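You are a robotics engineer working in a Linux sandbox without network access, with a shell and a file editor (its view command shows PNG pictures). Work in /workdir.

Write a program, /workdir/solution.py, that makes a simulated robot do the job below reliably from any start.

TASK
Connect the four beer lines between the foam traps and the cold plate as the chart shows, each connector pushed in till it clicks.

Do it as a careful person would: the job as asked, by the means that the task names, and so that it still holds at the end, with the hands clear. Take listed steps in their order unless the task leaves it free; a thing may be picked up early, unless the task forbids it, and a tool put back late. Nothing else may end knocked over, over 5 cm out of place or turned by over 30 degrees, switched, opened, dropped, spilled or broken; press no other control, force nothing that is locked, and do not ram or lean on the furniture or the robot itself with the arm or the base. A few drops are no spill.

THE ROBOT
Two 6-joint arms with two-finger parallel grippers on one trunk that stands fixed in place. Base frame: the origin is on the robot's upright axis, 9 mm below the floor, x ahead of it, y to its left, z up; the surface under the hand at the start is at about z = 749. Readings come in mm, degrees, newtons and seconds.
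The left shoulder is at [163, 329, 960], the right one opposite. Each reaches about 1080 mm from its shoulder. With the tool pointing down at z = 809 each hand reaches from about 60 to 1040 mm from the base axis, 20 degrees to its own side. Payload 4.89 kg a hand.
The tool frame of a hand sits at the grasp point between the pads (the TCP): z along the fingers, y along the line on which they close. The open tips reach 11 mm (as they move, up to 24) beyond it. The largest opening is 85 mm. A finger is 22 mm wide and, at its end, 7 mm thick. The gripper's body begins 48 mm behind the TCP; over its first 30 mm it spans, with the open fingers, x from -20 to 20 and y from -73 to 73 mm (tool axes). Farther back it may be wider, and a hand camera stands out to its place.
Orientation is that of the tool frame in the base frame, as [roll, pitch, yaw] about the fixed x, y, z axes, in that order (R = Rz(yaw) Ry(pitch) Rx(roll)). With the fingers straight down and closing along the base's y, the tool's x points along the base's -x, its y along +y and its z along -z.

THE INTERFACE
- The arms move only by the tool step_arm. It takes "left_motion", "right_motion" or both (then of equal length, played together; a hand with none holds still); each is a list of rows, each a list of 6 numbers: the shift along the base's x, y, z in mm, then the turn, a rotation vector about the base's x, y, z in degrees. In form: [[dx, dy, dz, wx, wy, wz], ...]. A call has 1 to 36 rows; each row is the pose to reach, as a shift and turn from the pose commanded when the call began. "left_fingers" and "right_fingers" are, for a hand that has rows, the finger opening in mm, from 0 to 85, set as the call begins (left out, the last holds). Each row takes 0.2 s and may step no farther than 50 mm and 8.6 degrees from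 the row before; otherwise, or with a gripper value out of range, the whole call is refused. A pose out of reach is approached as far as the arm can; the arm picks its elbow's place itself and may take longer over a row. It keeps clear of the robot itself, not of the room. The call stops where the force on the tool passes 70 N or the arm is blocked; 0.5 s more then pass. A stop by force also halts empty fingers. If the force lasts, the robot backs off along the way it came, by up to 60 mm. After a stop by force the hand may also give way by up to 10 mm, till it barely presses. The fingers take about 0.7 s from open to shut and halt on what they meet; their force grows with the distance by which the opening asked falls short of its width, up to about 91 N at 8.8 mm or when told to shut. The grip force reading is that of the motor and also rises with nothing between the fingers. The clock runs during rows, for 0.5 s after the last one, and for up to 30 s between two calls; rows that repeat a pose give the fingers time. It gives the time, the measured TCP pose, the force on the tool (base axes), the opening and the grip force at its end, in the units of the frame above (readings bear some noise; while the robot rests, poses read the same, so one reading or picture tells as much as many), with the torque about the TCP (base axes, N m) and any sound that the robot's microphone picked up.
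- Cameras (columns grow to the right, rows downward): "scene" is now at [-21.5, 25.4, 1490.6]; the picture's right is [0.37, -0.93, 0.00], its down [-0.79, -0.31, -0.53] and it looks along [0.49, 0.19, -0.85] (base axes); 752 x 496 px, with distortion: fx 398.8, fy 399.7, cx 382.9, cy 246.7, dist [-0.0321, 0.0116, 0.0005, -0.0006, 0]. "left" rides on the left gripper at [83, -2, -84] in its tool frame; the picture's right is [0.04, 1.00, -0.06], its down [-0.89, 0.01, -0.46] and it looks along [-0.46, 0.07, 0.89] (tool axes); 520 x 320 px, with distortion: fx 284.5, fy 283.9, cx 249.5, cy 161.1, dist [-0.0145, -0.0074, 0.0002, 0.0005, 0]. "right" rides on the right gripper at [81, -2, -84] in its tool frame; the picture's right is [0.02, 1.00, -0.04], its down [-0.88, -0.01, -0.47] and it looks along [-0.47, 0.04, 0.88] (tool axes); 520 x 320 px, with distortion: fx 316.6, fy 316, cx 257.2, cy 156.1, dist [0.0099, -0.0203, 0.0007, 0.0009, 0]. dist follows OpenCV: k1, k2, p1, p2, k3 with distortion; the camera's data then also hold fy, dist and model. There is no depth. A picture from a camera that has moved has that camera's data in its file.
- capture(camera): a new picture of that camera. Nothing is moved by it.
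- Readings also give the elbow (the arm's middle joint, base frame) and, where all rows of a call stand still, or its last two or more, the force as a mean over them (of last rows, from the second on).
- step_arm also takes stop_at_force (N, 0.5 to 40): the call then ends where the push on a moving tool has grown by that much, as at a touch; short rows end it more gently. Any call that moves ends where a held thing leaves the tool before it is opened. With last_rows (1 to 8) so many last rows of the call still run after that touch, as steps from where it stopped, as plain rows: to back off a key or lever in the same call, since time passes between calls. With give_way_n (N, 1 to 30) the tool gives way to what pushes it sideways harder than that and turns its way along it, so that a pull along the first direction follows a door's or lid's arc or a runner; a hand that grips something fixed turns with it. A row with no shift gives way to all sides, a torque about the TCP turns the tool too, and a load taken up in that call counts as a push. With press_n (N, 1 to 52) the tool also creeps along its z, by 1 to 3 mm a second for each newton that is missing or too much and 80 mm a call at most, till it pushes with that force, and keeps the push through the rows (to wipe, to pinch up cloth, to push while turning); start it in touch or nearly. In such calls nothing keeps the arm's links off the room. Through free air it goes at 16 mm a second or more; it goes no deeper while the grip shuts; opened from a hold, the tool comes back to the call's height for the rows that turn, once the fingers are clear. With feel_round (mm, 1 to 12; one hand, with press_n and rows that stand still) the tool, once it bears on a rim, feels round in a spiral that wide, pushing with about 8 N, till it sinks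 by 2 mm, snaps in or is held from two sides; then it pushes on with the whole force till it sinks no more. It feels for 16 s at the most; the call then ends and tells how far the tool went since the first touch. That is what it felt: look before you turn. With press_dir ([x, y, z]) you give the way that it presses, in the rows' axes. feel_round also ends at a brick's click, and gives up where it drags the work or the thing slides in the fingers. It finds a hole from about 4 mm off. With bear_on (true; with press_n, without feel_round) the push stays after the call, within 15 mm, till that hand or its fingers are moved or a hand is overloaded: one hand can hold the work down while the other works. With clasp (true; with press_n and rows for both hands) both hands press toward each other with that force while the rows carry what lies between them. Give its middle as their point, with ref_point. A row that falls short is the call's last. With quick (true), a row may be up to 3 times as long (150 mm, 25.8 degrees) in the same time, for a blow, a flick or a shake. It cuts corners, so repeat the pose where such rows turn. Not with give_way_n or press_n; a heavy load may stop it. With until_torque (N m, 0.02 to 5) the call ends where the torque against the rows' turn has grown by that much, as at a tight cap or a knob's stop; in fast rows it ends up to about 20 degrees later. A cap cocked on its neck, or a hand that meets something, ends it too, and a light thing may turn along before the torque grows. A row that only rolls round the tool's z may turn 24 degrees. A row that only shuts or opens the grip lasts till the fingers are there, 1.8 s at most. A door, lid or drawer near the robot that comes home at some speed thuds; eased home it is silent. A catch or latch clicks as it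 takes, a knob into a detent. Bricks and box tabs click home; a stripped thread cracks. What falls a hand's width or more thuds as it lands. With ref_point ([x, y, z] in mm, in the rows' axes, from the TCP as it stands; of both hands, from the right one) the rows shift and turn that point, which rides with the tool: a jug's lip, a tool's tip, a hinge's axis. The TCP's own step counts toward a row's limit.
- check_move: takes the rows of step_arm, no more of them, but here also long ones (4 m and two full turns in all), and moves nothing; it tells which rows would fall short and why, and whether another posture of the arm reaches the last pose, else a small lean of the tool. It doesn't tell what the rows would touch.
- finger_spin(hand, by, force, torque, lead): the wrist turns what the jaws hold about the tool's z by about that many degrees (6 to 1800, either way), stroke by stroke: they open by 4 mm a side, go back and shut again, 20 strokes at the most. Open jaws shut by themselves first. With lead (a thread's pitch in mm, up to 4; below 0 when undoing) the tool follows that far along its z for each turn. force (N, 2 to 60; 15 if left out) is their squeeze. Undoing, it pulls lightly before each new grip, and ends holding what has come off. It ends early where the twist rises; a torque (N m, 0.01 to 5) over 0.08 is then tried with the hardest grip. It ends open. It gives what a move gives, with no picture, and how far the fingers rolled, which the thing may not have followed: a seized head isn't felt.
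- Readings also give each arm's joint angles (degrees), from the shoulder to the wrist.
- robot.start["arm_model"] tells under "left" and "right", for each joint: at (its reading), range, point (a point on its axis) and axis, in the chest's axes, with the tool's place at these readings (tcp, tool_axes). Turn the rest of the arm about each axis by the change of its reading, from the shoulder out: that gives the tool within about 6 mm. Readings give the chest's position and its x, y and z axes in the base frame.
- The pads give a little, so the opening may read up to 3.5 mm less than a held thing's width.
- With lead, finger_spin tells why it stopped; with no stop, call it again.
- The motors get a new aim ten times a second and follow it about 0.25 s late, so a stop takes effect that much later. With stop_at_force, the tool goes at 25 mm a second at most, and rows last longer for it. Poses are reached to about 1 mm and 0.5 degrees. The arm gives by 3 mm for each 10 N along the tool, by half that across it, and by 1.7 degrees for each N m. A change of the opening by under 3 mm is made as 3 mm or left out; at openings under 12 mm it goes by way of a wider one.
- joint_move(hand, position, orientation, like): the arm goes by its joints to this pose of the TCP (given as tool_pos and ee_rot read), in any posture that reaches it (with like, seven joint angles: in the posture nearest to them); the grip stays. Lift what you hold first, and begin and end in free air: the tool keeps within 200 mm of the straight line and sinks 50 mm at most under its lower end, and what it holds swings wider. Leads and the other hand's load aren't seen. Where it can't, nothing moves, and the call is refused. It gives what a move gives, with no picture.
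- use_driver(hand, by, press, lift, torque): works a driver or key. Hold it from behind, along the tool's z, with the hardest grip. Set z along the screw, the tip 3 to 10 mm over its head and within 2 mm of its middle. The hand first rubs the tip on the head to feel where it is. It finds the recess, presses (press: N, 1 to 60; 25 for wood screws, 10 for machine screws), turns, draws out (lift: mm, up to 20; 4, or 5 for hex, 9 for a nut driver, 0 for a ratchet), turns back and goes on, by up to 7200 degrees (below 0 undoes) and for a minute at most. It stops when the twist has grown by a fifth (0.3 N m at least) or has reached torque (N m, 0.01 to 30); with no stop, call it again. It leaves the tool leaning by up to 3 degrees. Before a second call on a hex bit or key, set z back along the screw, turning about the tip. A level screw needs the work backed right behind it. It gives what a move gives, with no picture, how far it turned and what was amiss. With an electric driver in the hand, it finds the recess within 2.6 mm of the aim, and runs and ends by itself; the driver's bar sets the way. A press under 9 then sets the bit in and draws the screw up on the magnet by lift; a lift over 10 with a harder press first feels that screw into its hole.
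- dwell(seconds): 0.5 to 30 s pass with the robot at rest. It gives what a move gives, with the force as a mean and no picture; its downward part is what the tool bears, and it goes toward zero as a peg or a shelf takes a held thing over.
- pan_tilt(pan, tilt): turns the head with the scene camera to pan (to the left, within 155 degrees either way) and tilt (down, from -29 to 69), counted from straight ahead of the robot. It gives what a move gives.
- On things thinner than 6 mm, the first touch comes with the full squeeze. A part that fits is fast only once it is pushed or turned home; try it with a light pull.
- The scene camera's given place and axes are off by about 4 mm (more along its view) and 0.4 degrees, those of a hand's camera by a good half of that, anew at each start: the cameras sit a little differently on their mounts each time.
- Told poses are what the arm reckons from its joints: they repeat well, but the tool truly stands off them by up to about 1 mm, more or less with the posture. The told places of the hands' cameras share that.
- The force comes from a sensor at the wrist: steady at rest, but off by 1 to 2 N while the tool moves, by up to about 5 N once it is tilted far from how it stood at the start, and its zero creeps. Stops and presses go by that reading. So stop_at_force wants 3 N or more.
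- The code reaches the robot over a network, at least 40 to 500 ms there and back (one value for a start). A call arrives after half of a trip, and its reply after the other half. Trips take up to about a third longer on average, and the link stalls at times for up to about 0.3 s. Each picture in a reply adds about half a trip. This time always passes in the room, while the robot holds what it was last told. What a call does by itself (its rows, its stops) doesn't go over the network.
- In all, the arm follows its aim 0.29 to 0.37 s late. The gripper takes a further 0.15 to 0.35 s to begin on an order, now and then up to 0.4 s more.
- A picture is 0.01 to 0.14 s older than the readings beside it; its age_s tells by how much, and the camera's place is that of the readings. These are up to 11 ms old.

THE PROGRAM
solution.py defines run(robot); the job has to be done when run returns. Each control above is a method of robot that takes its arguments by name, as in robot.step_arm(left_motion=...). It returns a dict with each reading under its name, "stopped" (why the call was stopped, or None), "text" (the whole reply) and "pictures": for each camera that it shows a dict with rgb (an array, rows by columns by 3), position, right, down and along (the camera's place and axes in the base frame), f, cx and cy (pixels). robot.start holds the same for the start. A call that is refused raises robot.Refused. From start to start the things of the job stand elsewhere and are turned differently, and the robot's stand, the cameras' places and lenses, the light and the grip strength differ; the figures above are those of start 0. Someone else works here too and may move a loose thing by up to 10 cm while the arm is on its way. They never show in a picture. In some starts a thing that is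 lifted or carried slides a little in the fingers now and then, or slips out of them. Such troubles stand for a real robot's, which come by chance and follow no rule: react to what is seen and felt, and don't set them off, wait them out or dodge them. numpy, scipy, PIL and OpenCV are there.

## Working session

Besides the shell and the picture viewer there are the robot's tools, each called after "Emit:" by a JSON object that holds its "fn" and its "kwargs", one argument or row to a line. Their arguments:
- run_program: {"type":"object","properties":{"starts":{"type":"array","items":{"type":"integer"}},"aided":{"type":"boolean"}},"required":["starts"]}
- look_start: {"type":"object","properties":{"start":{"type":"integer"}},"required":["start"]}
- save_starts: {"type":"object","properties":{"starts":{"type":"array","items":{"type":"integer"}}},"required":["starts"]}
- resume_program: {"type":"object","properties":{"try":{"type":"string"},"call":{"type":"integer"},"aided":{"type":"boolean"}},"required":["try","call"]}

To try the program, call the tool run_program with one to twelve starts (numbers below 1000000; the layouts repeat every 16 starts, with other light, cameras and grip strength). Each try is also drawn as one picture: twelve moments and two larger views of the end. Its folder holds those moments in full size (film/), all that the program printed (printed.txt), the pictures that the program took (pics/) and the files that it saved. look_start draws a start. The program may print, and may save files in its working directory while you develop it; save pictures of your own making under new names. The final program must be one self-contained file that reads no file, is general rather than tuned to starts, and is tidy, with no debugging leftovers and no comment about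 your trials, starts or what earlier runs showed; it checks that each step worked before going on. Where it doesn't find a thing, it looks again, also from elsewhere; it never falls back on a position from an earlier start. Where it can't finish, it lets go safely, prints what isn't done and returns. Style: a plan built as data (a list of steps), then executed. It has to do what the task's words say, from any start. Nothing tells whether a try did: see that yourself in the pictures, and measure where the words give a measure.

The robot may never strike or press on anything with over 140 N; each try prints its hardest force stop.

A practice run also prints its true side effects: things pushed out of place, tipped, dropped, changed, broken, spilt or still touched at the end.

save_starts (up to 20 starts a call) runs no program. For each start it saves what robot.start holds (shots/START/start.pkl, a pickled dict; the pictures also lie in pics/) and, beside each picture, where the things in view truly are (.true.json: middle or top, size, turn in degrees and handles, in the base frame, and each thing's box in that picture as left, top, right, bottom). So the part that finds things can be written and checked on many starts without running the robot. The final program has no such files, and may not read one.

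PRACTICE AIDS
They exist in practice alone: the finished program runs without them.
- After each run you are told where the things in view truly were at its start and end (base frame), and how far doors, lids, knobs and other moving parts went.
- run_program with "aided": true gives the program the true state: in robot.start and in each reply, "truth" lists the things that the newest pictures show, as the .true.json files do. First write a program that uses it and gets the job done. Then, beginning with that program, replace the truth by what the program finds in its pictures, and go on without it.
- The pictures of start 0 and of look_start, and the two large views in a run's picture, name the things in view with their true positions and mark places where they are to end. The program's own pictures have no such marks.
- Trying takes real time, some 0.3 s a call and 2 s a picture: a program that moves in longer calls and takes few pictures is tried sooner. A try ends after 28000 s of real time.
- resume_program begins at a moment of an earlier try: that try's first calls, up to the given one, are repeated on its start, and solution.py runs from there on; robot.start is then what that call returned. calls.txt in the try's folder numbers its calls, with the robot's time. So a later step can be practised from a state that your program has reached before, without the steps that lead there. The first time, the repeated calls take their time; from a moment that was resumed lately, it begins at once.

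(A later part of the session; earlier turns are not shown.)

View /workdir/dev/m0.png

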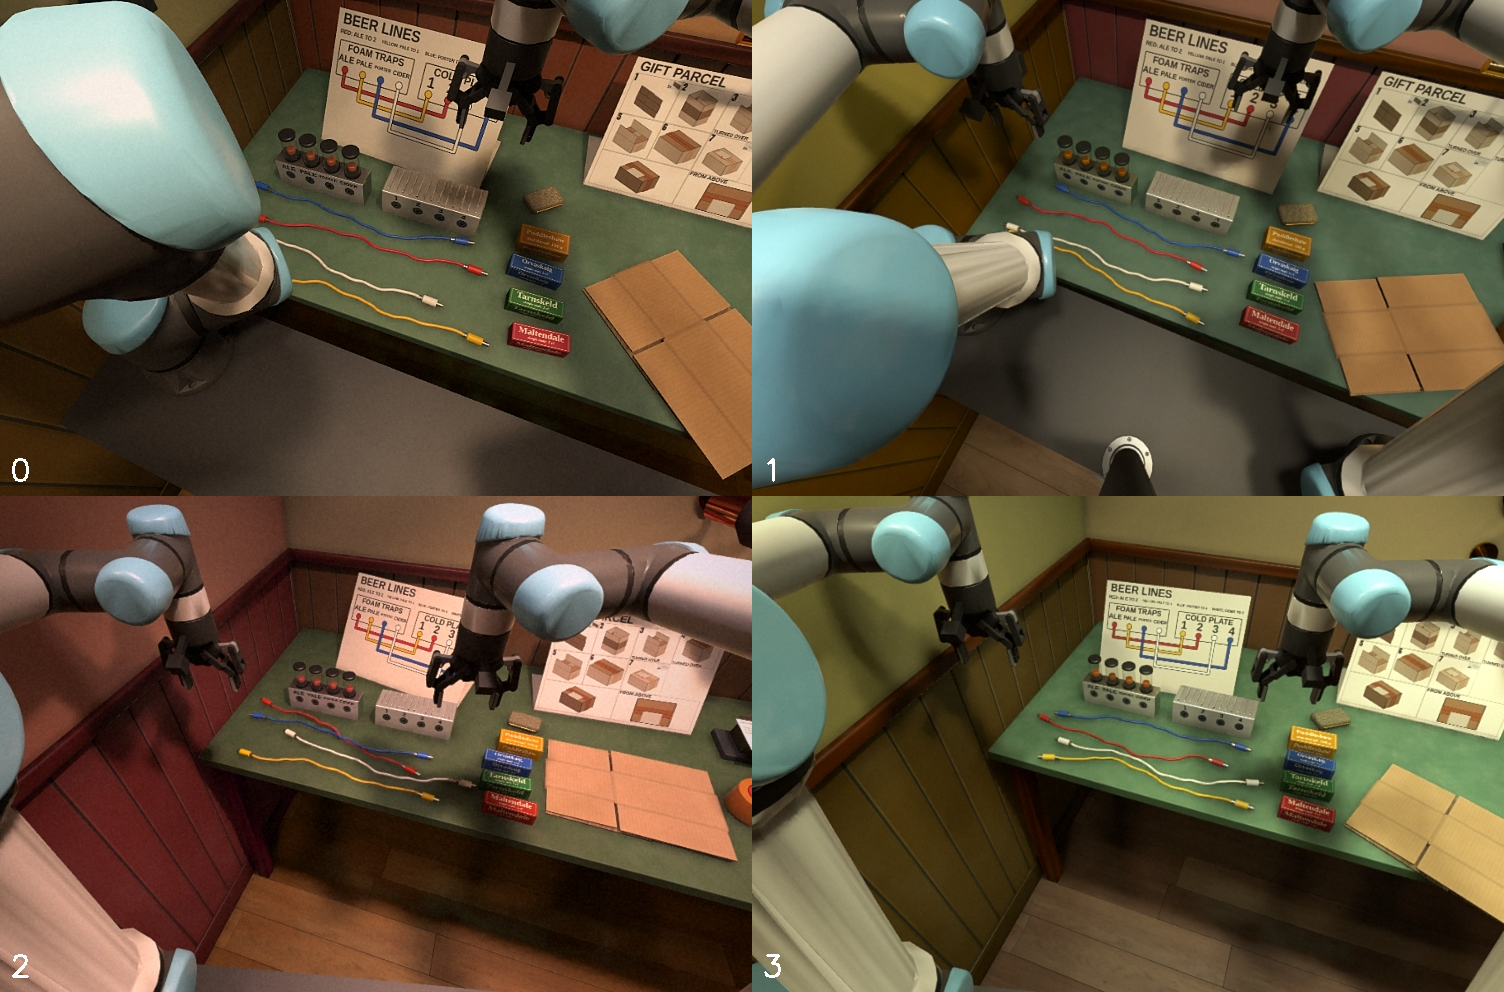

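View /workdir/dev/m1.png

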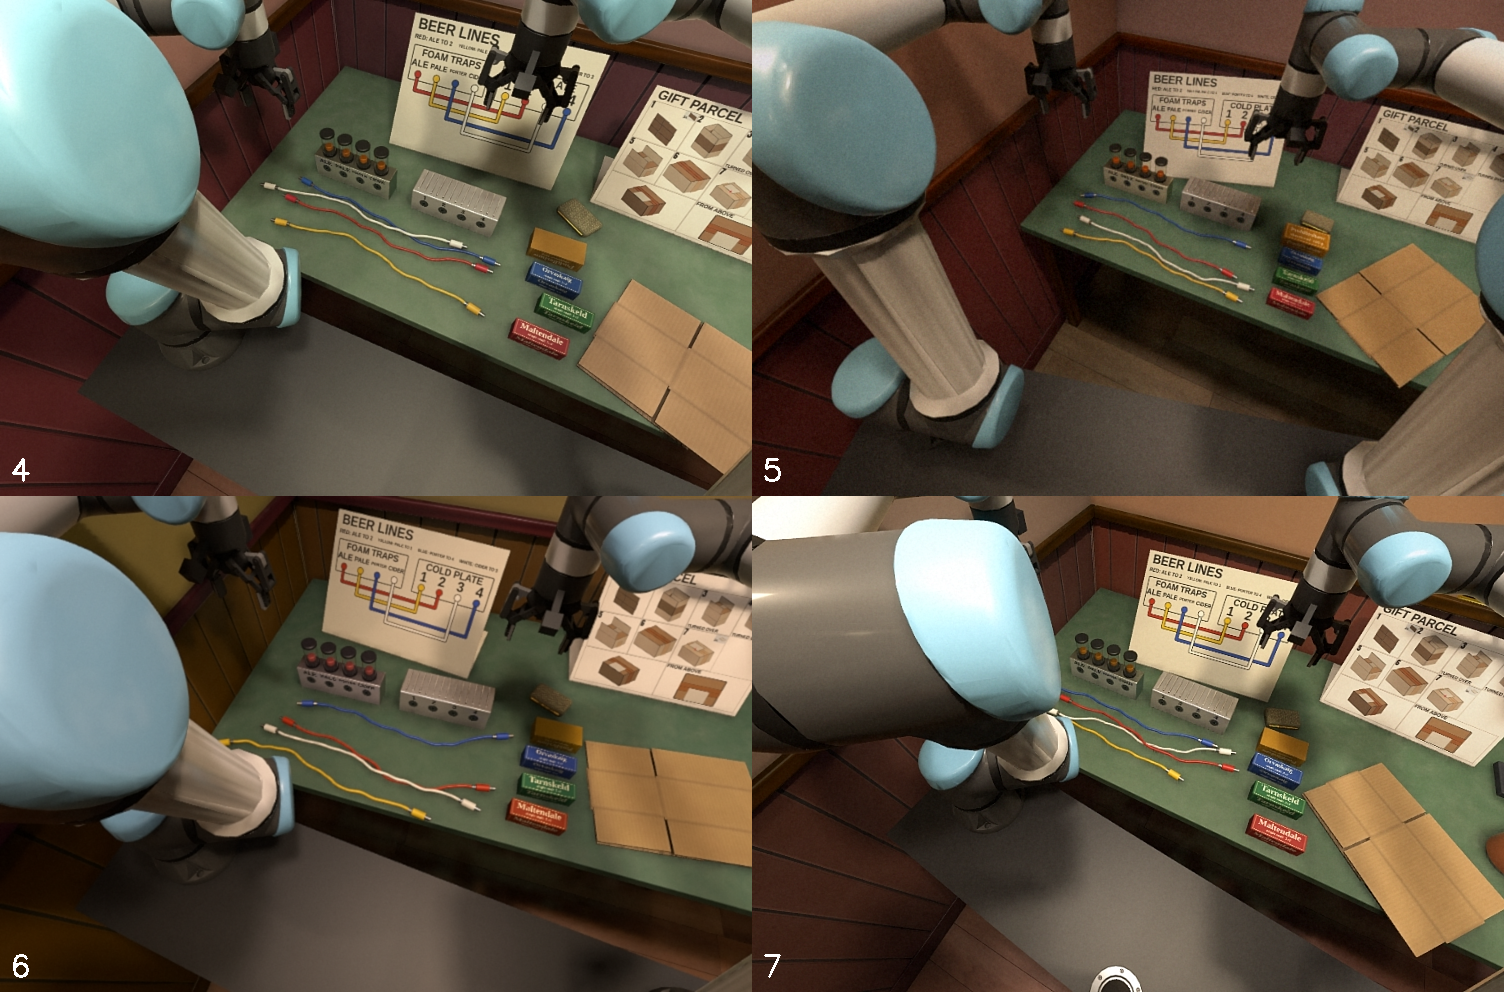

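View /workdir/dev/m2.png

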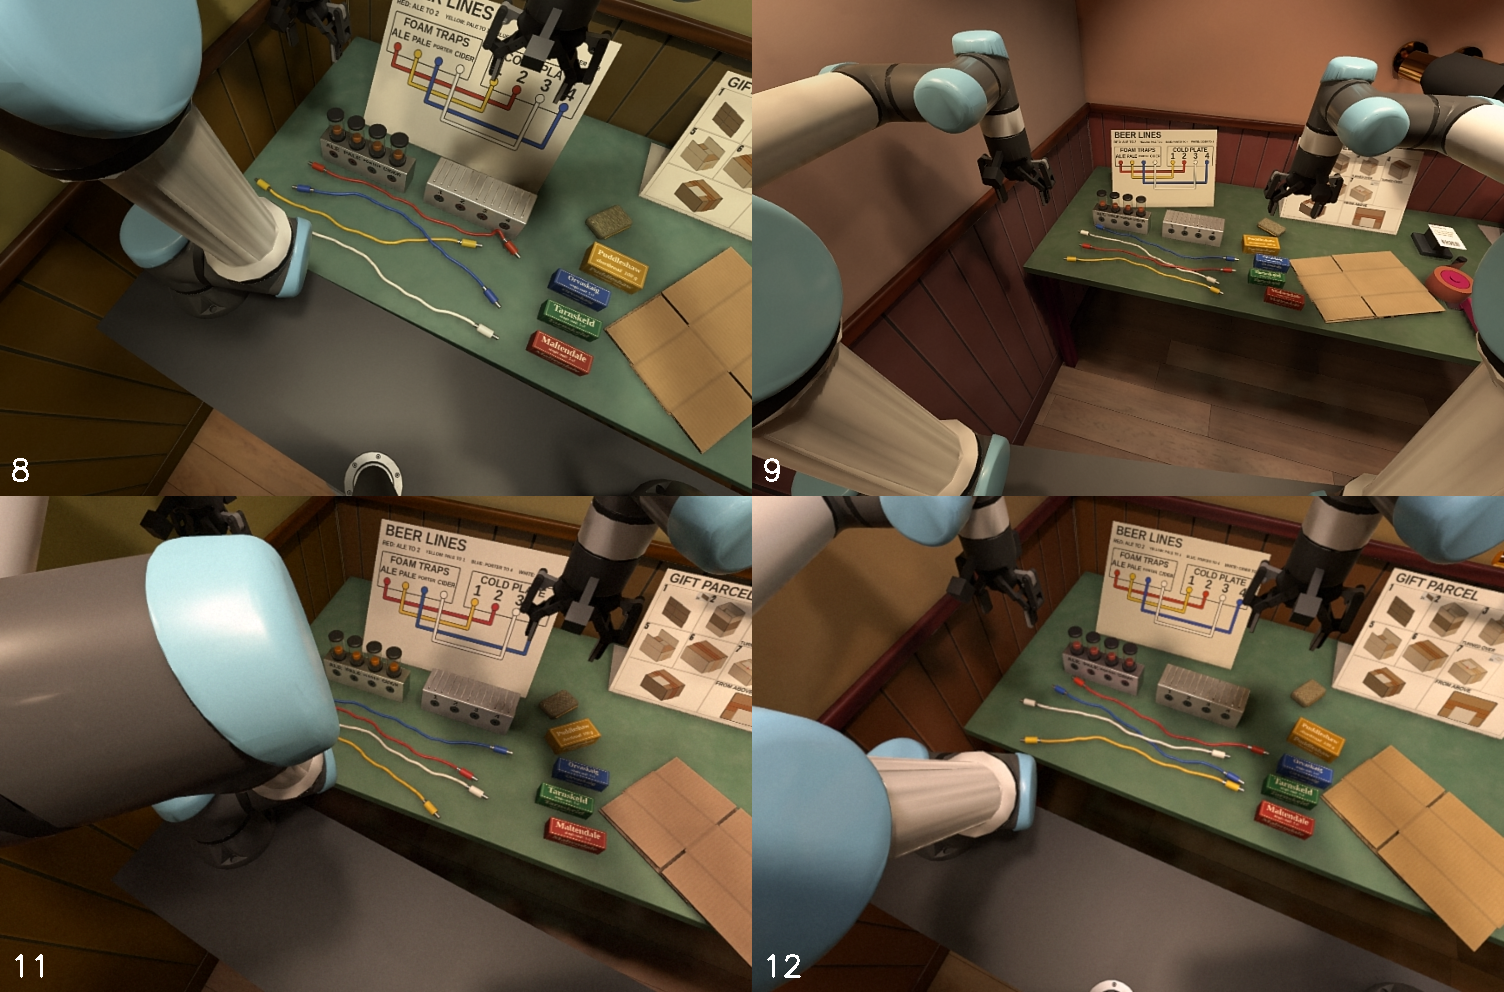

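View /workdir/dev/m3.png

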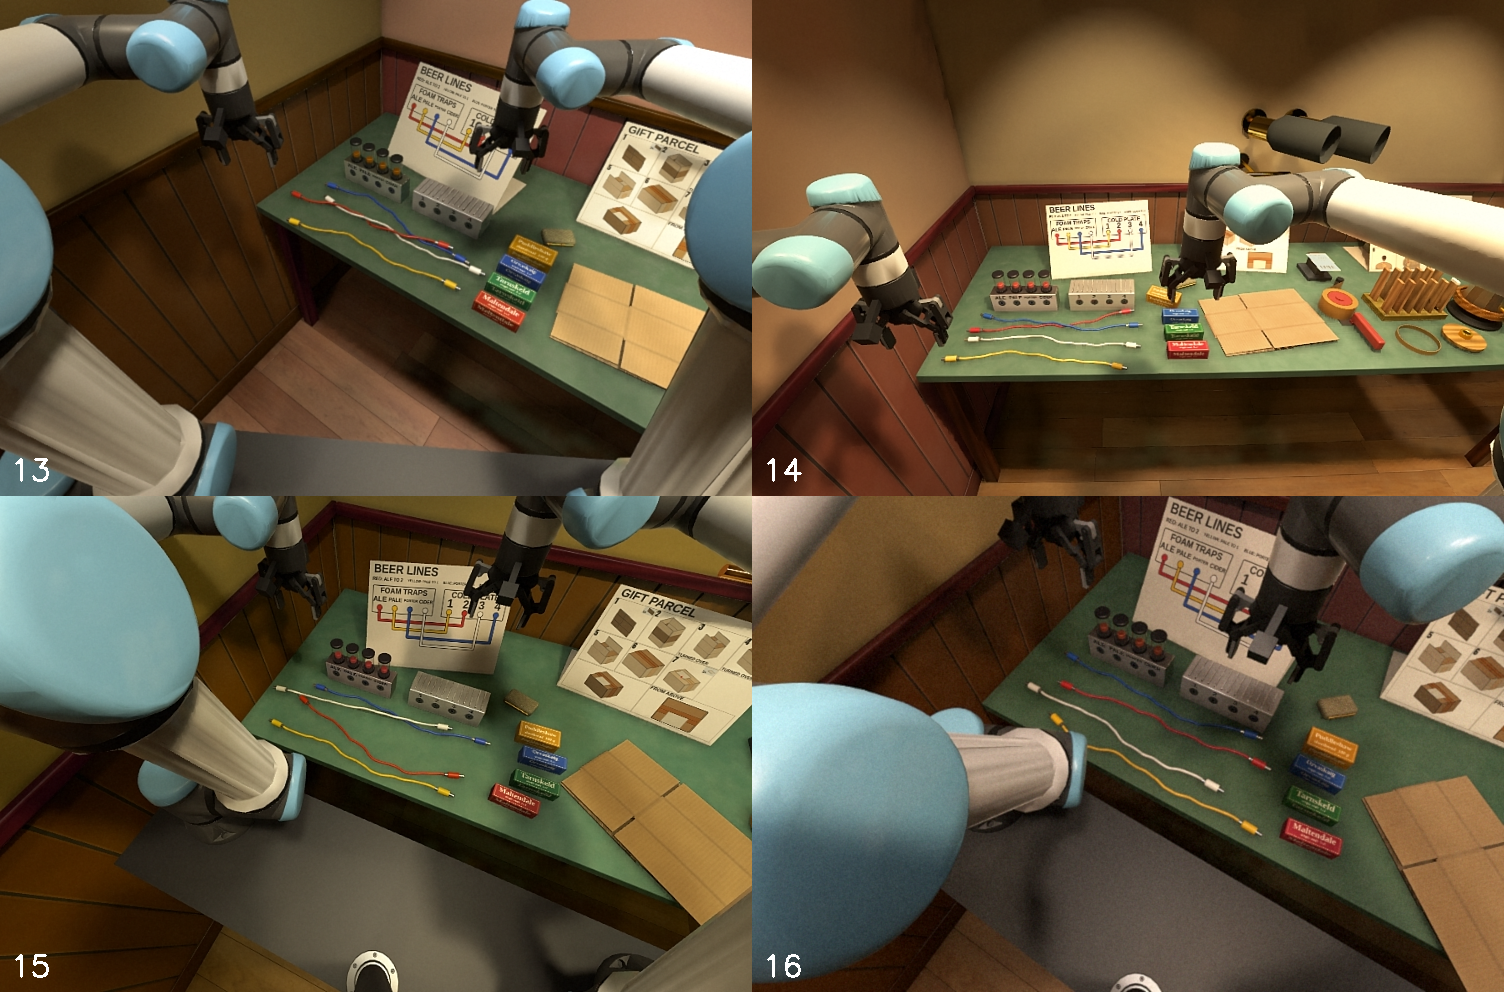

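View /workdir/dev/m4.png

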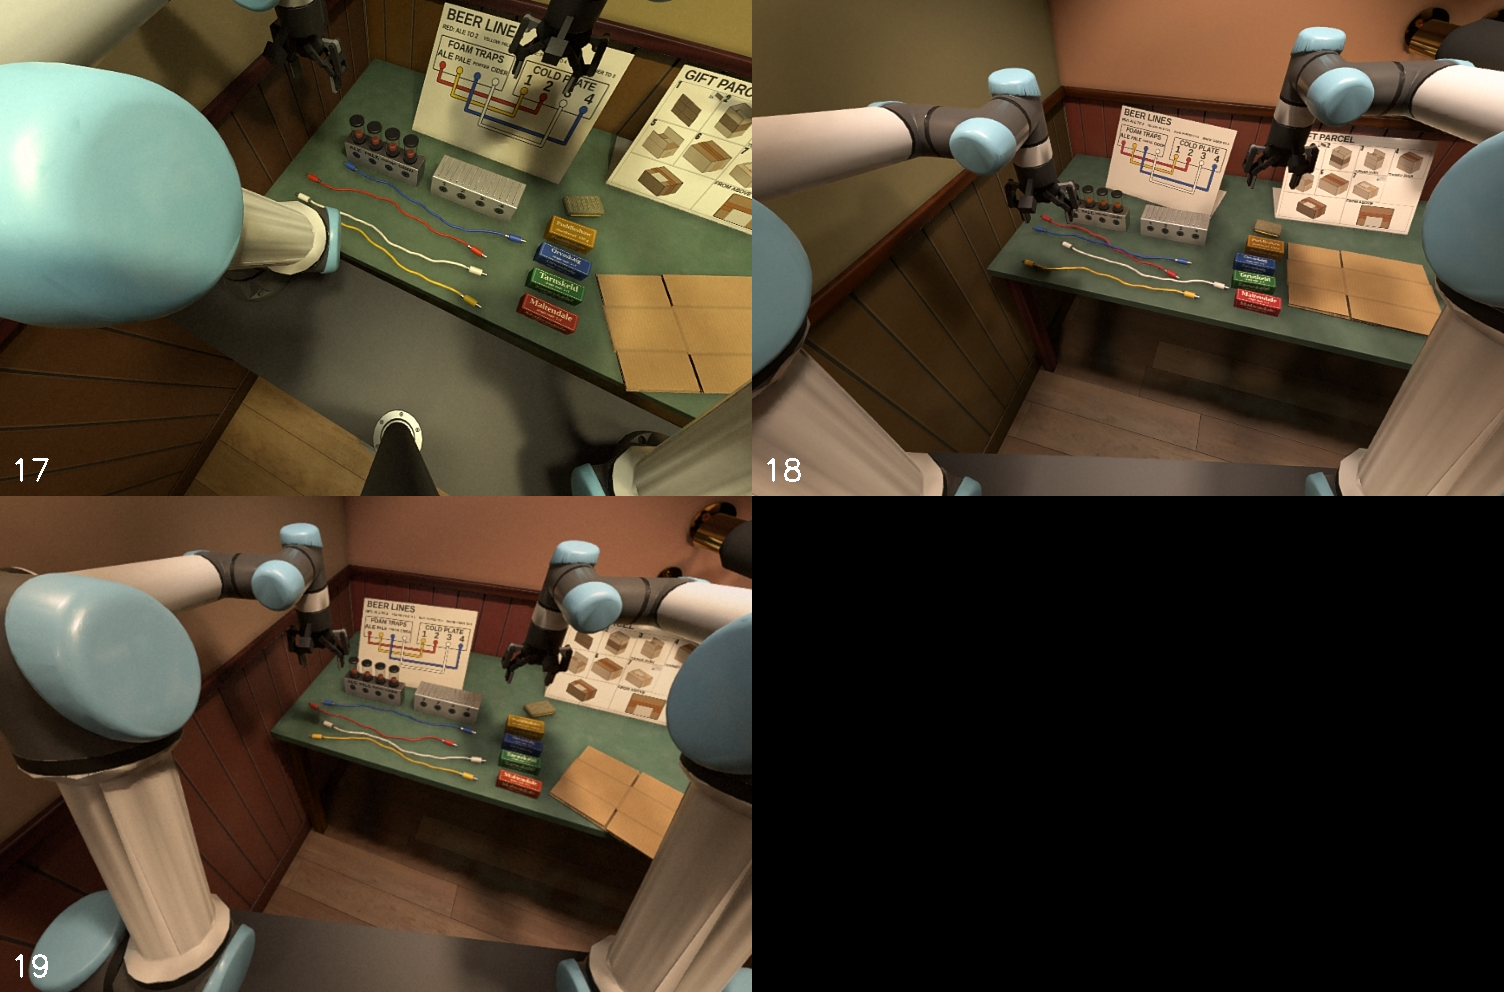

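```bash
cd /workdir; cat > dev/tr.py <<'E'
import json,glob,os
for i in range(20):
    seen={}
    for f in glob.glob(f'shots/{i}/pics/*.true.json'):
        for t in json.load(open(f))['things']:
            seen[(t['name'],tuple(t.get('centre',t.get('top',[]))))]=t
    print('==',i)
    for k in sorted(seen):
        t=seen[k]
        if 'line' in k[0]: continue
        print('  ',k[0],k[1],t.get('size'),t.get('yaw'),t.get('tilt'),t.get('foot_top_z'))
E
python3 dev/tr.py | head -150; python3 -c "
import cv2,scipy,numpy,PIL;print(cv2.__version__,scipy.__version__,numpy.__version__,PIL.__version__)"
```

```text
== 0
   blue connector (464.0, 528.0, 757.0) [16.0, 16.0, 52.0] 175.0 90 [749.0, 765.0]
   blue connector (485.0, 39.0, 757.0) [16.0, 16.0, 52.0] -33.0 90 [749.0, 765.0]
   red connector (379.0, 485.0, 757.0) [16.0, 16.0, 52.0] -173.0 90 [749.0, 765.0]
   red connector (425.0, -5.0, 757.0) [16.0, 16.0, 52.0] 179.0 90 [749.0, 765.0]
   shortbread box (536.0, -122.0, 766.0) [102.0, 51.0, 34.0] -87.0 0 [749.0, 784.0]
   tweed purse (660.0, -105.0, 762.0) None None None None
   whisky box (384.0, -131.0, 766.0) [105.0, 34.0, 34.0] -87.0 0 [749.0, 784.0]
   whisky box (460.0, -118.0, 766.0) [105.0, 34.0, 34.0] -91.0 0 [749.0, 784.0]
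   white connector (325.0, 60.0, 757.0) [16.0, 16.0, 52.0] -4.0 90 [749.0, 765.0]
   white connector (333.0, 552.0, 757.0) [16.0, 16.0, 52.0] 180.0 90 [749.0, 765.0]
   yellow connector (281.0, -43.0, 757.0) [16.0, 16.0, 52.0] 178.0 90 [749.0, 765.0]
   yellow connector (287.0, 446.0, 757.0) [16.0, 16.0, 52.0] -16.0 90 [749.0, 765.0]
== 1
   blue connector (424.0, -73.0, 747.0) [16.0, 16.0, 52.0] -11.0 90 [739.0, 755.0]
   blue connector (435.0, 418.0, 747.0) [16.0, 16.0, 52.0] 173.0 90 [739.0, 755.0]
   red connector (353.0, 1.0, 747.0) [16.0, 16.0, 52.0] 175.0 90 [739.0, 755.0]
   red connector (357.0, 492.0, 747.0) [16.0, 16.0, 52.0] 174.0 90 [739.0, 755.0]
   shortbread box (492.0, -184.0, 758.0) [105.0, 53.0, 37.0] -87.0 0 [739.0, 776.0]
   tweed purse (597.0, -196.0, 752.0) None None None None
   whisky box (342.0, -186.0, 758.0) [116.0, 38.0, 38.0] -87.0 0 [739.0, 777.0]
   whisky box (412.0, -185.0, 758.0) [116.0, 38.0, 38.0] -90.0 0 [739.0, 777.0]
   white connector (274.0, 476.0, 747.0) [16.0, 16.0, 52.0] -176.0 90 [739.0, 755.0]
   white connector (301.0, -15.0, 747.0) [16.0, 16.0, 52.0] 3.0 90 [739.0, 755.0]
   yellow connector (225.0, -31.0, 747.0) [16.0, 16.0, 52.0] -10.0 90 [739.0, 755.0]
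== 2
   blue connector (700.0, -108.0, 745.0) [15.0, 15.0, 50.0] 169.0 90 [736.0, 753.0]
   blue connector (821.0, 364.0, 744.0) [15.0, 15.0, 50.0] -7.0 90 [735.0, 753.0]
   red connector (647.0, -76.0, 745.0) [15.0, 15.0, 50.0] -31.0 90 [735.0, 754.0]
   red connector (884.0, 353.0, 745.0) [15.0, 15.0, 50.0] 148.0 90 [735.0, 755.0]
   shortbread box (750.0, -358.0, 756.0) [106.0, 53.0, 37.0] -105.0 0 [737.0, 774.0]
   whisky box (544.0, -293.0, 755.0) [113.0, 37.0, 37.0] -105.0 0 [737.0, 774.0]
   whisky box (612.0, -296.0, 755.0) [113.0, 37.0, 37.0] -102.0 0 [737.0, 774.0]
   whisky box (680.0, -312.0, 755.0) [113.0, 37.0, 37.0] -105.0 0 [737.0, 774.0]
   white connector (615.0, -208.0, 745.0) [15.0, 15.0, 50.0] -14.0 90 [737.0, 752.0]
   white connector (757.0, 256.0, 745.0) [15.0, 15.0, 50.0] 150.0 90 [737.0, 753.0]
   yellow connector (567.0, -116.0, 745.0) [15.0, 15.0, 50.0] -22.0 90 [737.0, 752.0]
   yellow connector (675.0, 361.0, 745.0) [15.0, 15.0, 50.0] 163.0 90 [737.0, 752.0]
== 3
   blue connector (764.0, -173.0, 742.0) [15.0, 15.0, 50.0] 161.0 90 [734.0, 750.0]
   blue connector (854.0, 307.0, 742.0) [15.0, 15.0, 50.0] 174.0 90 [734.0, 750.0]
   red connector (705.0, -114.0, 742.0) [15.0, 15.0, 50.0] 158.0 90 [734.0, 750.0]
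   red connector (833.0, 352.0, 742.0) [15.0, 15.0, 50.0] 152.0 90 [734.0, 750.0]
   shortbread box (784.0, -348.0, 754.0) [110.0, 55.0, 39.0] -103.0 0 [734.0, 773.0]
   whisky box (561.0, -293.0, 752.0) [111.0, 36.0, 36.0] -107.0 0 [734.0, 771.0]
   whisky box (639.0, -309.0, 752.0) [111.0, 36.0, 36.0] -103.0 0 [734.0, 771.0]
   whisky box (707.0, -327.0, 752.0) [111.0, 36.0, 36.0] -106.0 0 [734.0, 771.0]
   white connector (649.0, -191.0, 742.0) [15.0, 15.0, 50.0] 0.0 90 [734.0, 750.0]
   white connector (749.0, 282.0, 742.0) [15.0, 15.0, 50.0] 162.0 90 [733.0, 750.0]
   yellow connector (581.0, -162.0, 742.0) [15.0, 15.0, 50.0] -32.0 90 [734.0, 750.0]
   yellow connector (690.0, 307.0, 742.0) [15.0, 15.0, 50.0] -1.0 90 [734.0, 750.0]
== 4
== 5
   blue connector (618.0, -166.0, 754.0) [16.0, 16.0, 51.0] -16.0 90 [745.0, 762.0]
   blue connector (727.0, 310.0, 753.0) [16.0, 16.0, 51.0] -166.0 90 [744.0, 762.0]
   red connector (513.0, -132.0, 754.0) [16.0, 16.0, 51.0] 159.0 90 [746.0, 762.0]
   red connector (684.0, 328.0, 754.0) [16.0, 16.0, 51.0] 170.0 90 [746.0, 762.0]
   shortbread box (661.0, -336.0, 764.0) [118.0, 59.0, 36.0] -103.0 0 [746.0, 782.0]
   whisky box (448.0, -281.0, 763.0) [103.0, 34.0, 34.0] -105.0 0 [746.0, 779.0]
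   whisky box (515.0, -298.0, 763.0) [103.0, 34.0, 34.0] -103.0 0 [746.0, 779.0]
   whisky box (583.0, -316.0, 763.0) [103.0, 34.0, 34.0] -106.0 0 [746.0, 779.0]
   white connector (481.0, -173.0, 754.0) [16.0, 16.0, 51.0] -11.0 90 [746.0, 762.0]
   white connector (626.0, 292.0, 754.0) [16.0, 16.0, 51.0] 163.0 90 [746.0, 762.0]
   yellow connector (445.0, -145.0, 754.0) [16.0, 16.0, 51.0] 161.0 90 [746.0, 761.0]
   yellow connector (571.0, 326.0, 754.0) [16.0, 16.0, 51.0] 174.0 90 [746.0, 761.0]
== 6
== 7
   blue connector (434.0, 572.0, 742.0) [16.0, 16.0, 51.0] -176.0 90 [734.0, 750.0]
   blue connector (492.0, 84.0, 742.0) [16.0, 16.0, 51.0] -149.0 90 [734.0, 750.0]
   red connector (411.0, 492.0, 742.0) [16.0, 16.0, 51.0] 3.0 90 [733.0, 751.0]
   red connector (452.0, 9.0, 742.0) [16.0, 16.0, 51.0] -165.0 90 [733.0, 751.0]
   shortbread box (577.0, -84.0, 752.0) [115.0, 57.0, 36.0] 96.0 180 [734.0, 770.0]
   tweed purse (672.0, -57.0, 747.0) None None None None
   whisky box (425.0, -119.0, 754.0) [118.0, 39.0, 39.0] -85.0 0 [735.0, 773.0]
   whisky box (497.0, -91.0, 754.0) [118.0, 39.0, 39.0] -87.0 0 [735.0, 773.0]
   white connector (356.0, 495.0, 742.0) [16.0, 16.0, 51.0] -171.0 90 [734.0, 751.0]
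   white connector (493.0, 34.0, 742.0) [16.0, 16.0, 51.0] -160.0 90 [734.0, 750.0]
   yellow connector (278.0, 589.0, 742.0) [16.0, 16.0, 51.0] 19.0 90 [734.0, 750.0]
   yellow connector (362.0, 114.0, 742.0) [16.0, 16.0, 51.0] 177.0 90 [734.0, 750.0]
== 8
   blue connector (306.0, -55.0, 739.0) [16.0, 16.0, 51.0] 151.0 90 [730.0, 748.0]
   blue connector (344.0, 415.0, 739.0) [16.0, 16.0, 51.0] 18.0 90 [730.0, 748.0]
   red connector (413.0, 418.0, 739.0) [16.0, 16.0, 51.0] 0.0 90 [731.0, 747.0]
   red connector (426.0, -52.0, 742.0) [16.0, 16.0, 51.0] 8.0 74 [725.0, 759.0]
   whisky box (329.0, -201.0, 749.0) [106.0, 35.0, 35.0] -87.0 0 [731.0, 766.0]
   whisky box (399.0, -200.0, 749.0) [106.0, 35.0, 35.0] -90.0 0 [731.0, 766.0]
   white connector (236.0, -70.0, 739.0) [16.0, 16.0, 51.0] -6.0 90 [731.0, 747.0]
   yellow connector (310.0, 503.0, 739.0) [16.0, 16.0, 51.0] 171.0 90 [731.0, 747.0]
   yellow connector (395.0, 29.0, 739.0) [16.0, 16.0, 51.0] 17.0 90 [731.0, 747.0]
== 9
   blue connector (793.0, -210.0, 755.0) [15.0, 15.0, 49.0] -173.0 90 [747.0, 763.0]
   blue connector (910.0, 261.0, 755.0) [15.0, 15.0, 49.0] 159.0 90 [747.0, 763.0]
   red connector (739.0, -197.0, 755.0) [15.0, 15.0, 49.0] 180.0 90 [746.0, 764.0]
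   red connector (800.0, 286.0, 755.0) [15.0, 15.0, 49.0] -8.0 90 [747.0, 764.0]
   shortbread box (862.0, -314.0, 765.0) [117.0, 58.0, 36.0] -92.0 0 [747.0, 783.0]
   whisky box (631.0, -348.0, 765.0) [105.0, 34.0, 34.0] -103.0 0 [747.0, 782.0]
   whisky box (706.0, -309.0, 765.0) [105.0, 34.0, 34.0] -97.0 0 [747.0, 782.0]
   whisky box (777.0, -336.0, 765.0) [105.0, 34.0, 34.0] -98.0 0 [747.0, 782.0]
   white connector (688.0, -143.0, 755.0) [15.0, 15.0, 49.0] -33.0 90 [747.0, 763.0]
   white connector (870.0, 309.0, 755.0) [15.0, 15.0, 49.0] 167.0 90 [747.0, 763.0]
   yellow connector (648.0, -153.0, 755.0) [15.0, 15.0, 49.0] 156.0 90 [747.0, 763.0]
   yellow connector (730.0, 321.0, 755.0) [15.0, 15.0, 49.0] -1.0 90 [747.0, 763.0]
== 10
== 11
   blue connector (431.0, 524.0, 758.0) [16.0, 16.0, 50.0] -172.0 90 [750.0, 766.0]
   blue connector (496.0, 38.0, 758.0) [16.0, 16.0, 50.0] -59.0 90 [750.0, 765.0]
   red connector (384.0, 568.0, 758.0) [16.0, 16.0, 50.0] -169.0 90 [750.0, 765.0]
   red connector (401.0, 82.0, 758.0) [16.0, 16.0, 50.0] 175.0 90 [750.0, 766.0]
   shortbread box (603.0, -93.0, 767.0) [105.0, 52.0, 34.0] -44.0 0 [750.0, 784.0]
   whisky box (368.0, -155.0, 767.0) [106.0, 35.0, 35.0] -80.0 0 [750.0, 785.0]
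   whisky box (432.0, -118.0, 767.0) [106.0, 35.0, 35.0] -83.0 0 [750.0, 785.0]
   whisky box (510.0, -133.0, 767.0) [106.0, 35.0, 35.0] -82.0 0 [750.0, 785.0]
   white connector (328.0, 526.0, 758.0) [16.0, 16.0, 50.0] 13.0 90 [750.0, 765.0]
   white connector (371.0, 47.0, 758.0) [16.0, 16.0, 50.0] 175.0 90 [750.0, 765.0]
   yellow connector (289.0, 590.0, 758.0) [16.0, 16.0, 50.0] -142.0 90 [750.0, 765.0]
   yellow connector (290.0, 116.0, 758.0) [16.0, 16.0, 50.0] 157.0 90 [750.0, 766.0]
== 12
   blue connector (421.0, -74.0, 738.0) [15.0, 15.0, 50.0] 171.0 90 [730.0, 746.0]
   blue connector (485.0, 408.0, 738.0) [15.0, 15.0, 50.0] 173.0 90 [731.0, 746.0]
   red connector (516.0, -109.0, 738.0) [15.0, 15.0, 50.0] -178.0 90 [730.0, 746.0]
   red connector (530.0, 374.0, 738.0) [15.0, 15.0, 50.0] 167.0 90 [731.0, 746.0]
   shortbread box (592.0, -226.0, 750.0) [112.0, 56.0, 38.0] -101.0 0 [731.0, 769.0]
   whisky box (361.0, -195.0, 749.0) [111.0, 36.0, 36.0] -90.0 0 [731.0, 767.0]
   whisky box (431.0, -194.0, 749.0) [111.0, 36.0, 36.0] -88.0 0 [731.0, 767.0]
   whisky box (496.0, -216.0, 749.0) [111.0, 36.0, 36.0] -89.0 0 [731.0, 767.0]
   white connector (416.0, 460.0, 738.0) [15.0, 15.0, 50.0] 8.0 90 [729.0, 747.0]
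   white connector (467.0, -27.0, 738.0) [15.0, 15.0, 50.0] -172.0 90 [729.0, 747.0]
   yellow connector (319.0, 397.0, 738.0) [15.0, 15.0, 50.0] -132.0 90 [731.0, 746.0]
   yellow connector (401.0, -78.0, 738.0) [15.0, 15.0, 50.0] 180.0 90 [731.0, 746.0]
== 13
   blue connector (640.0, -148.0, 739.0) [16.0, 16.0, 52.0] -36.0 90 [731.0, 747.0]
   blue connector (917.0, 249.0, 739.0) [16.0, 16.0, 52.0] 158.0 90 [731.0, 747.0]
   red connector (685.0, -104.0, 739.0) [16.0, 16.0, 52.0] 147.0 87 [728.0, 750.0]
   red connector (864.0, 352.0, 739.0) [16.0, 16.0, 52.0] 137.0 88 [729.0, 749.0]
   shortbread box (665.0, -336.0, 748.0) [115.0, 57.0, 34.0] -119.0 0 [731.0, 765.0]
   whisky box (477.0, -223.0, 749.0) [114.0, 37.0, 37.0] -121.0 0 [731.0, 768.0]
   whisky box (537.0, -259.0, 749.0) [114.0, 37.0, 37.0] -119.0 0 [731.0, 768.0]
   whisky box (597.0, -295.0, 749.0) [114.0, 37.0, 37.0] -122.0 0 [731.0, 768.0]
   white connector (603.0, -184.0, 739.0) [16.0, 16.0, 52.0] -27.0 90 [730.0, 748.0]
   white connector (848.0, 244.0, 739.0) [16.0, 16.0, 52.0] 140.0 90 [729.0, 748.0]
   yellow connector (552.0, -118.0, 739.0) [16.0, 16.0, 52.0] -31.0 90 [731.0, 747.0]
   yellow connector (745.0, 331.0, 739.0) [16.0, 16.0, 52.0] 161.0 90 [731.0, 747.0]
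== 14
   blue connector (782.0, -95.0, 751.0) [16.0, 16.0, 52.0] -2.0 90 [741.0, 760.0]
   blue connector (859.0, 390.0, 751.0) [16.0, 16.0, 52.0] 159.0 90 [741.0, 760.0]
   brown carton left bottom flap (686.0, -418.0, 751.0) None None None None
   red connector (796.0, 415.0, 751.0) [16.0, 16.0, 52.0] 179.0 90 [743.0, 759.0]
   red connector (849.0, -75.0, 751.0) [16.0, 16.0, 52.0] -169.0 90 [743.0, 759.0]
   whisky box (658.0, -237.0, 762.0) [116.0, 38.0, 38.0] -94.0 0 [743.0, 781.0]
   whisky box (728.0, -241.0, 762.0) [116.0, 38.0, 38.0] -92.0 0 [743.0, 781.0]
4.12.0 1.16.1 2.3.5 12.3.0
```

Emit:
{"fn": "look_start", "kwargs": {
  "start": 8
}}

```text
t: 0.0
left_tool_pos: [481.1, 431.7, 1003.8]
left_ee_rot: [180.0, 0.0, -180.0]
left_ft_force: [0.0, 0.0, 0.0]
left_wrist_torque: [0.0, 0.0, 0.0]
left_finger_gap: 85.2
left_grasp_force: 0.1
left_joint angles: [-20.1, -9.4, 0.0, 119.2, 109.8, 90.0, -20.1]
left_elbow: [-2.0, 389.9, 1379.0]
right_tool_pos: [470.5, 57.7, 1086.4]
right_ee_rot: [180.0, 0.0, -180.0]
right_ft_force: [0.0, 0.0, 0.0]
right_wrist_torque: [0.0, 0.0, 0.0]
right_finger_gap: 85.2
right_grasp_force: 0.0
right_joint angles: [37.1, 17.2, 0.0, 78.3, 95.4, 90.0, 37.1]
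right_elbow: [155.9, -338.8, 1366.0]
chest position: [-0.0, -0.0, 960.0]
chest axes: [[1.0, -0.0001, 0.0], [0.0001, 1.0, 0.0], [0.0, 0.0, 1.0]]
head pan, tilt: [29.0, 64.5]
pictures: runs/002_start8/pics/000_scene.png, runs/002_start8/pics/000_right.png, runs/002_start8/pics/000_left.png
```

```bash
cd /workdir; cat > dev/z.py <<'E'
import pickle,cv2,numpy as np
ims=[]
for i,c in [(8,'left'),(8,'right'),(4,'left'),(1,'left'),(16,'right'),(12,'left')]:
    s=pickle.load(open(f'shots/{i}/start.pkl','rb'))
    ims.append(cv2.resize(s['pictures'][c]['rgb'][::-1,::-1,::-1],None,fx=1.7,fy=1.7,interpolation=cv2.INTER_CUBIC))
cv2.imwrite('dev/z.png',np.vstack([np.hstack(ims[k:k+2]) for k in (0,2,4)]))
s=pickle.load(open(f'shots/8/start.pkl','rb'))
cv2.imwrite('dev/z2.png',cv2.resize(s['pictures']['scene']['rgb'][0:350,230:650,::-1],None,fx=3.3,fy=3.3,interpolation=cv2.INTER_CUBIC))
from scipy.spatial.transform import Rotation as R
import os
for i in range(20):
    if not os.path.exists(f'shots/{i}/start.pkl'): continue
    s=pickle.load(open(f'shots/{i}/start.pkl','rb'))
    o=[]
    for h in ('left','right'):
        Rm=R.from_euler('xyz',s[h+'_ee_rot'],degrees=True).as_matrix()
        p=s['pictures'][h]
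        o.append((np.round(Rm.T@(p['position']-s[h+'_tool_pos'])).tolist(),np.round(Rm.T@p['along'],2).tolist(),p['f']))
    print(i,o,s['pictures']['scene']['position'])
E
python3 dev/z.py
```

```text
0 [([83.0, -3.0, -84.0], [-0.46, 0.07, 0.89], 284.5), ([81.0, -1.0, -84.0], [-0.47, 0.05, 0.88], 316.6)] [ -21.5   25.4 1490.6]
1 [([84.0, 0.0, -85.0], [-0.48, 0.06, 0.87], 272.7), ([80.0, 1.0, -84.0], [-0.39, -0.07, 0.92], 306.1)] [ -27.1   25.  1485.3]
2 [([84.0, 1.0, -85.0], [-0.39, 0.01, 0.92], 253.6), ([81.0, 2.0, -81.0], [-0.36, -0.04, 0.93], 273.7)] [  -5.     7.  1506.6]
3 [([74.0, 4.0, -82.0], [-0.39, -0.02, 0.92], 274.1), ([77.0, -2.0, -86.0], [-0.43, -0.02, 0.9], 305.2)] [  -4.1    6.6 1508.1]
4 [([79.0, -4.0, -84.0], [-0.42, -0.06, 0.9], 297.4), ([75.0, -4.0, -81.0], [-0.46, 0.04, 0.89], 303.2)] [ -22.7   27.8 1490.5]
5 [([83.0, 6.0, -82.0], [-0.46, 0.03, 0.89], 299.7), ([79.0, -5.0, -84.0], [-0.48, 0.03, 0.88], 290.1)] [ -12.3   14.  1497.4]
6 [([83.0, -4.0, -82.0], [-0.37, 0.02, 0.93], 275.8), ([82.0, -5.0, -84.0], [-0.5, 0.03, 0.87], 287.3)] [ -20.7   25.2 1491.4]
7 [([77.0, -2.0, -85.0], [-0.4, 0.04, 0.92], 308.1), ([75.0, -4.0, -83.0], [-0.48, -0.07, 0.87], 311.6)] [ -26.1   38.2 1492.5]
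8 [([79.0, -4.0, -82.0], [-0.42, 0.01, 0.91], 284.6), ([79.0, 0.0, -84.0], [-0.48, -0.02, 0.88], 291.0)] [ -32.    30.  1483.4]
9 [([83.0, 3.0, -84.0], [-0.36, 0.03, 0.93], 292.6), ([80.0, -5.0, -86.0], [-0.47, -0.05, 0.88], 300.1)] [  -3.9    9.1 1508.9]
11 [([79.0, -3.0, -83.0], [-0.36, 0.0, 0.93], 315.4), ([75.0, 1.0, -82.0], [-0.41, -0.03, 0.91], 312.1)] [ -23.7   33.9 1492.4]
12 [([80.0, 4.0, -84.0], [-0.37, -0.03, 0.93], 313.8), ([81.0, 4.0, -82.0], [-0.39, 0.05, 0.92], 302.6)] [ -23.8   28.1 1489.5]
13 [([83.0, 2.0, -84.0], [-0.37, 0.04, 0.93], 272.3), ([85.0, -6.0, -84.0], [-0.44, 0.05, 0.9], 306.2)] [  -6.4    6.5 1504.3]
14 [([77.0, 4.0, -85.0], [-0.48, -0.01, 0.88], 291.0), ([79.0, -4.0, -82.0], [-0.43, -0.0, 0.9], 247.5)] [   3.1   -6.9 1524. ]
15 [([76.0, 3.0, -84.0], [-0.42, -0.06, 0.9], 278.2), ([85.0, -5.0, -85.0], [-0.46, 0.04, 0.89], 252.3)] [ -22.3   27.5 1490.7]
16 [([83.0, -2.0, -86.0], [-0.48, -0.05, 0.88], 296.4), ([76.0, 4.0, -85.0], [-0.48, -0.01, 0.88], 265.5)] [ -28.5   35.2 1488.6]
17 [([73.0, 5.0, -80.0], [-0.48, -0.05, 0.88], 278.2), ([81.0, 0.0, -80.0], [-0.41, -0.04, 0.91], 294.1)] [ -29.3   29.2 1485.1]
18 [([77.0, 6.0, -82.0], [-0.49, -0.02, 0.87], 282.1), ([79.0, -2.0, -84.0], [-0.46, 0.02, 0.89], 323.5)] [  -3.7    2.7 1508.5]
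19 [([77.0, 3.0, -86.0], [-0.42, -0.06, 0.91], 310.0), ([84.0, 2.0, -84.0], [-0.45, -0.02, 0.89], 262.1)] [  -5.1    9.  1506.7]
```

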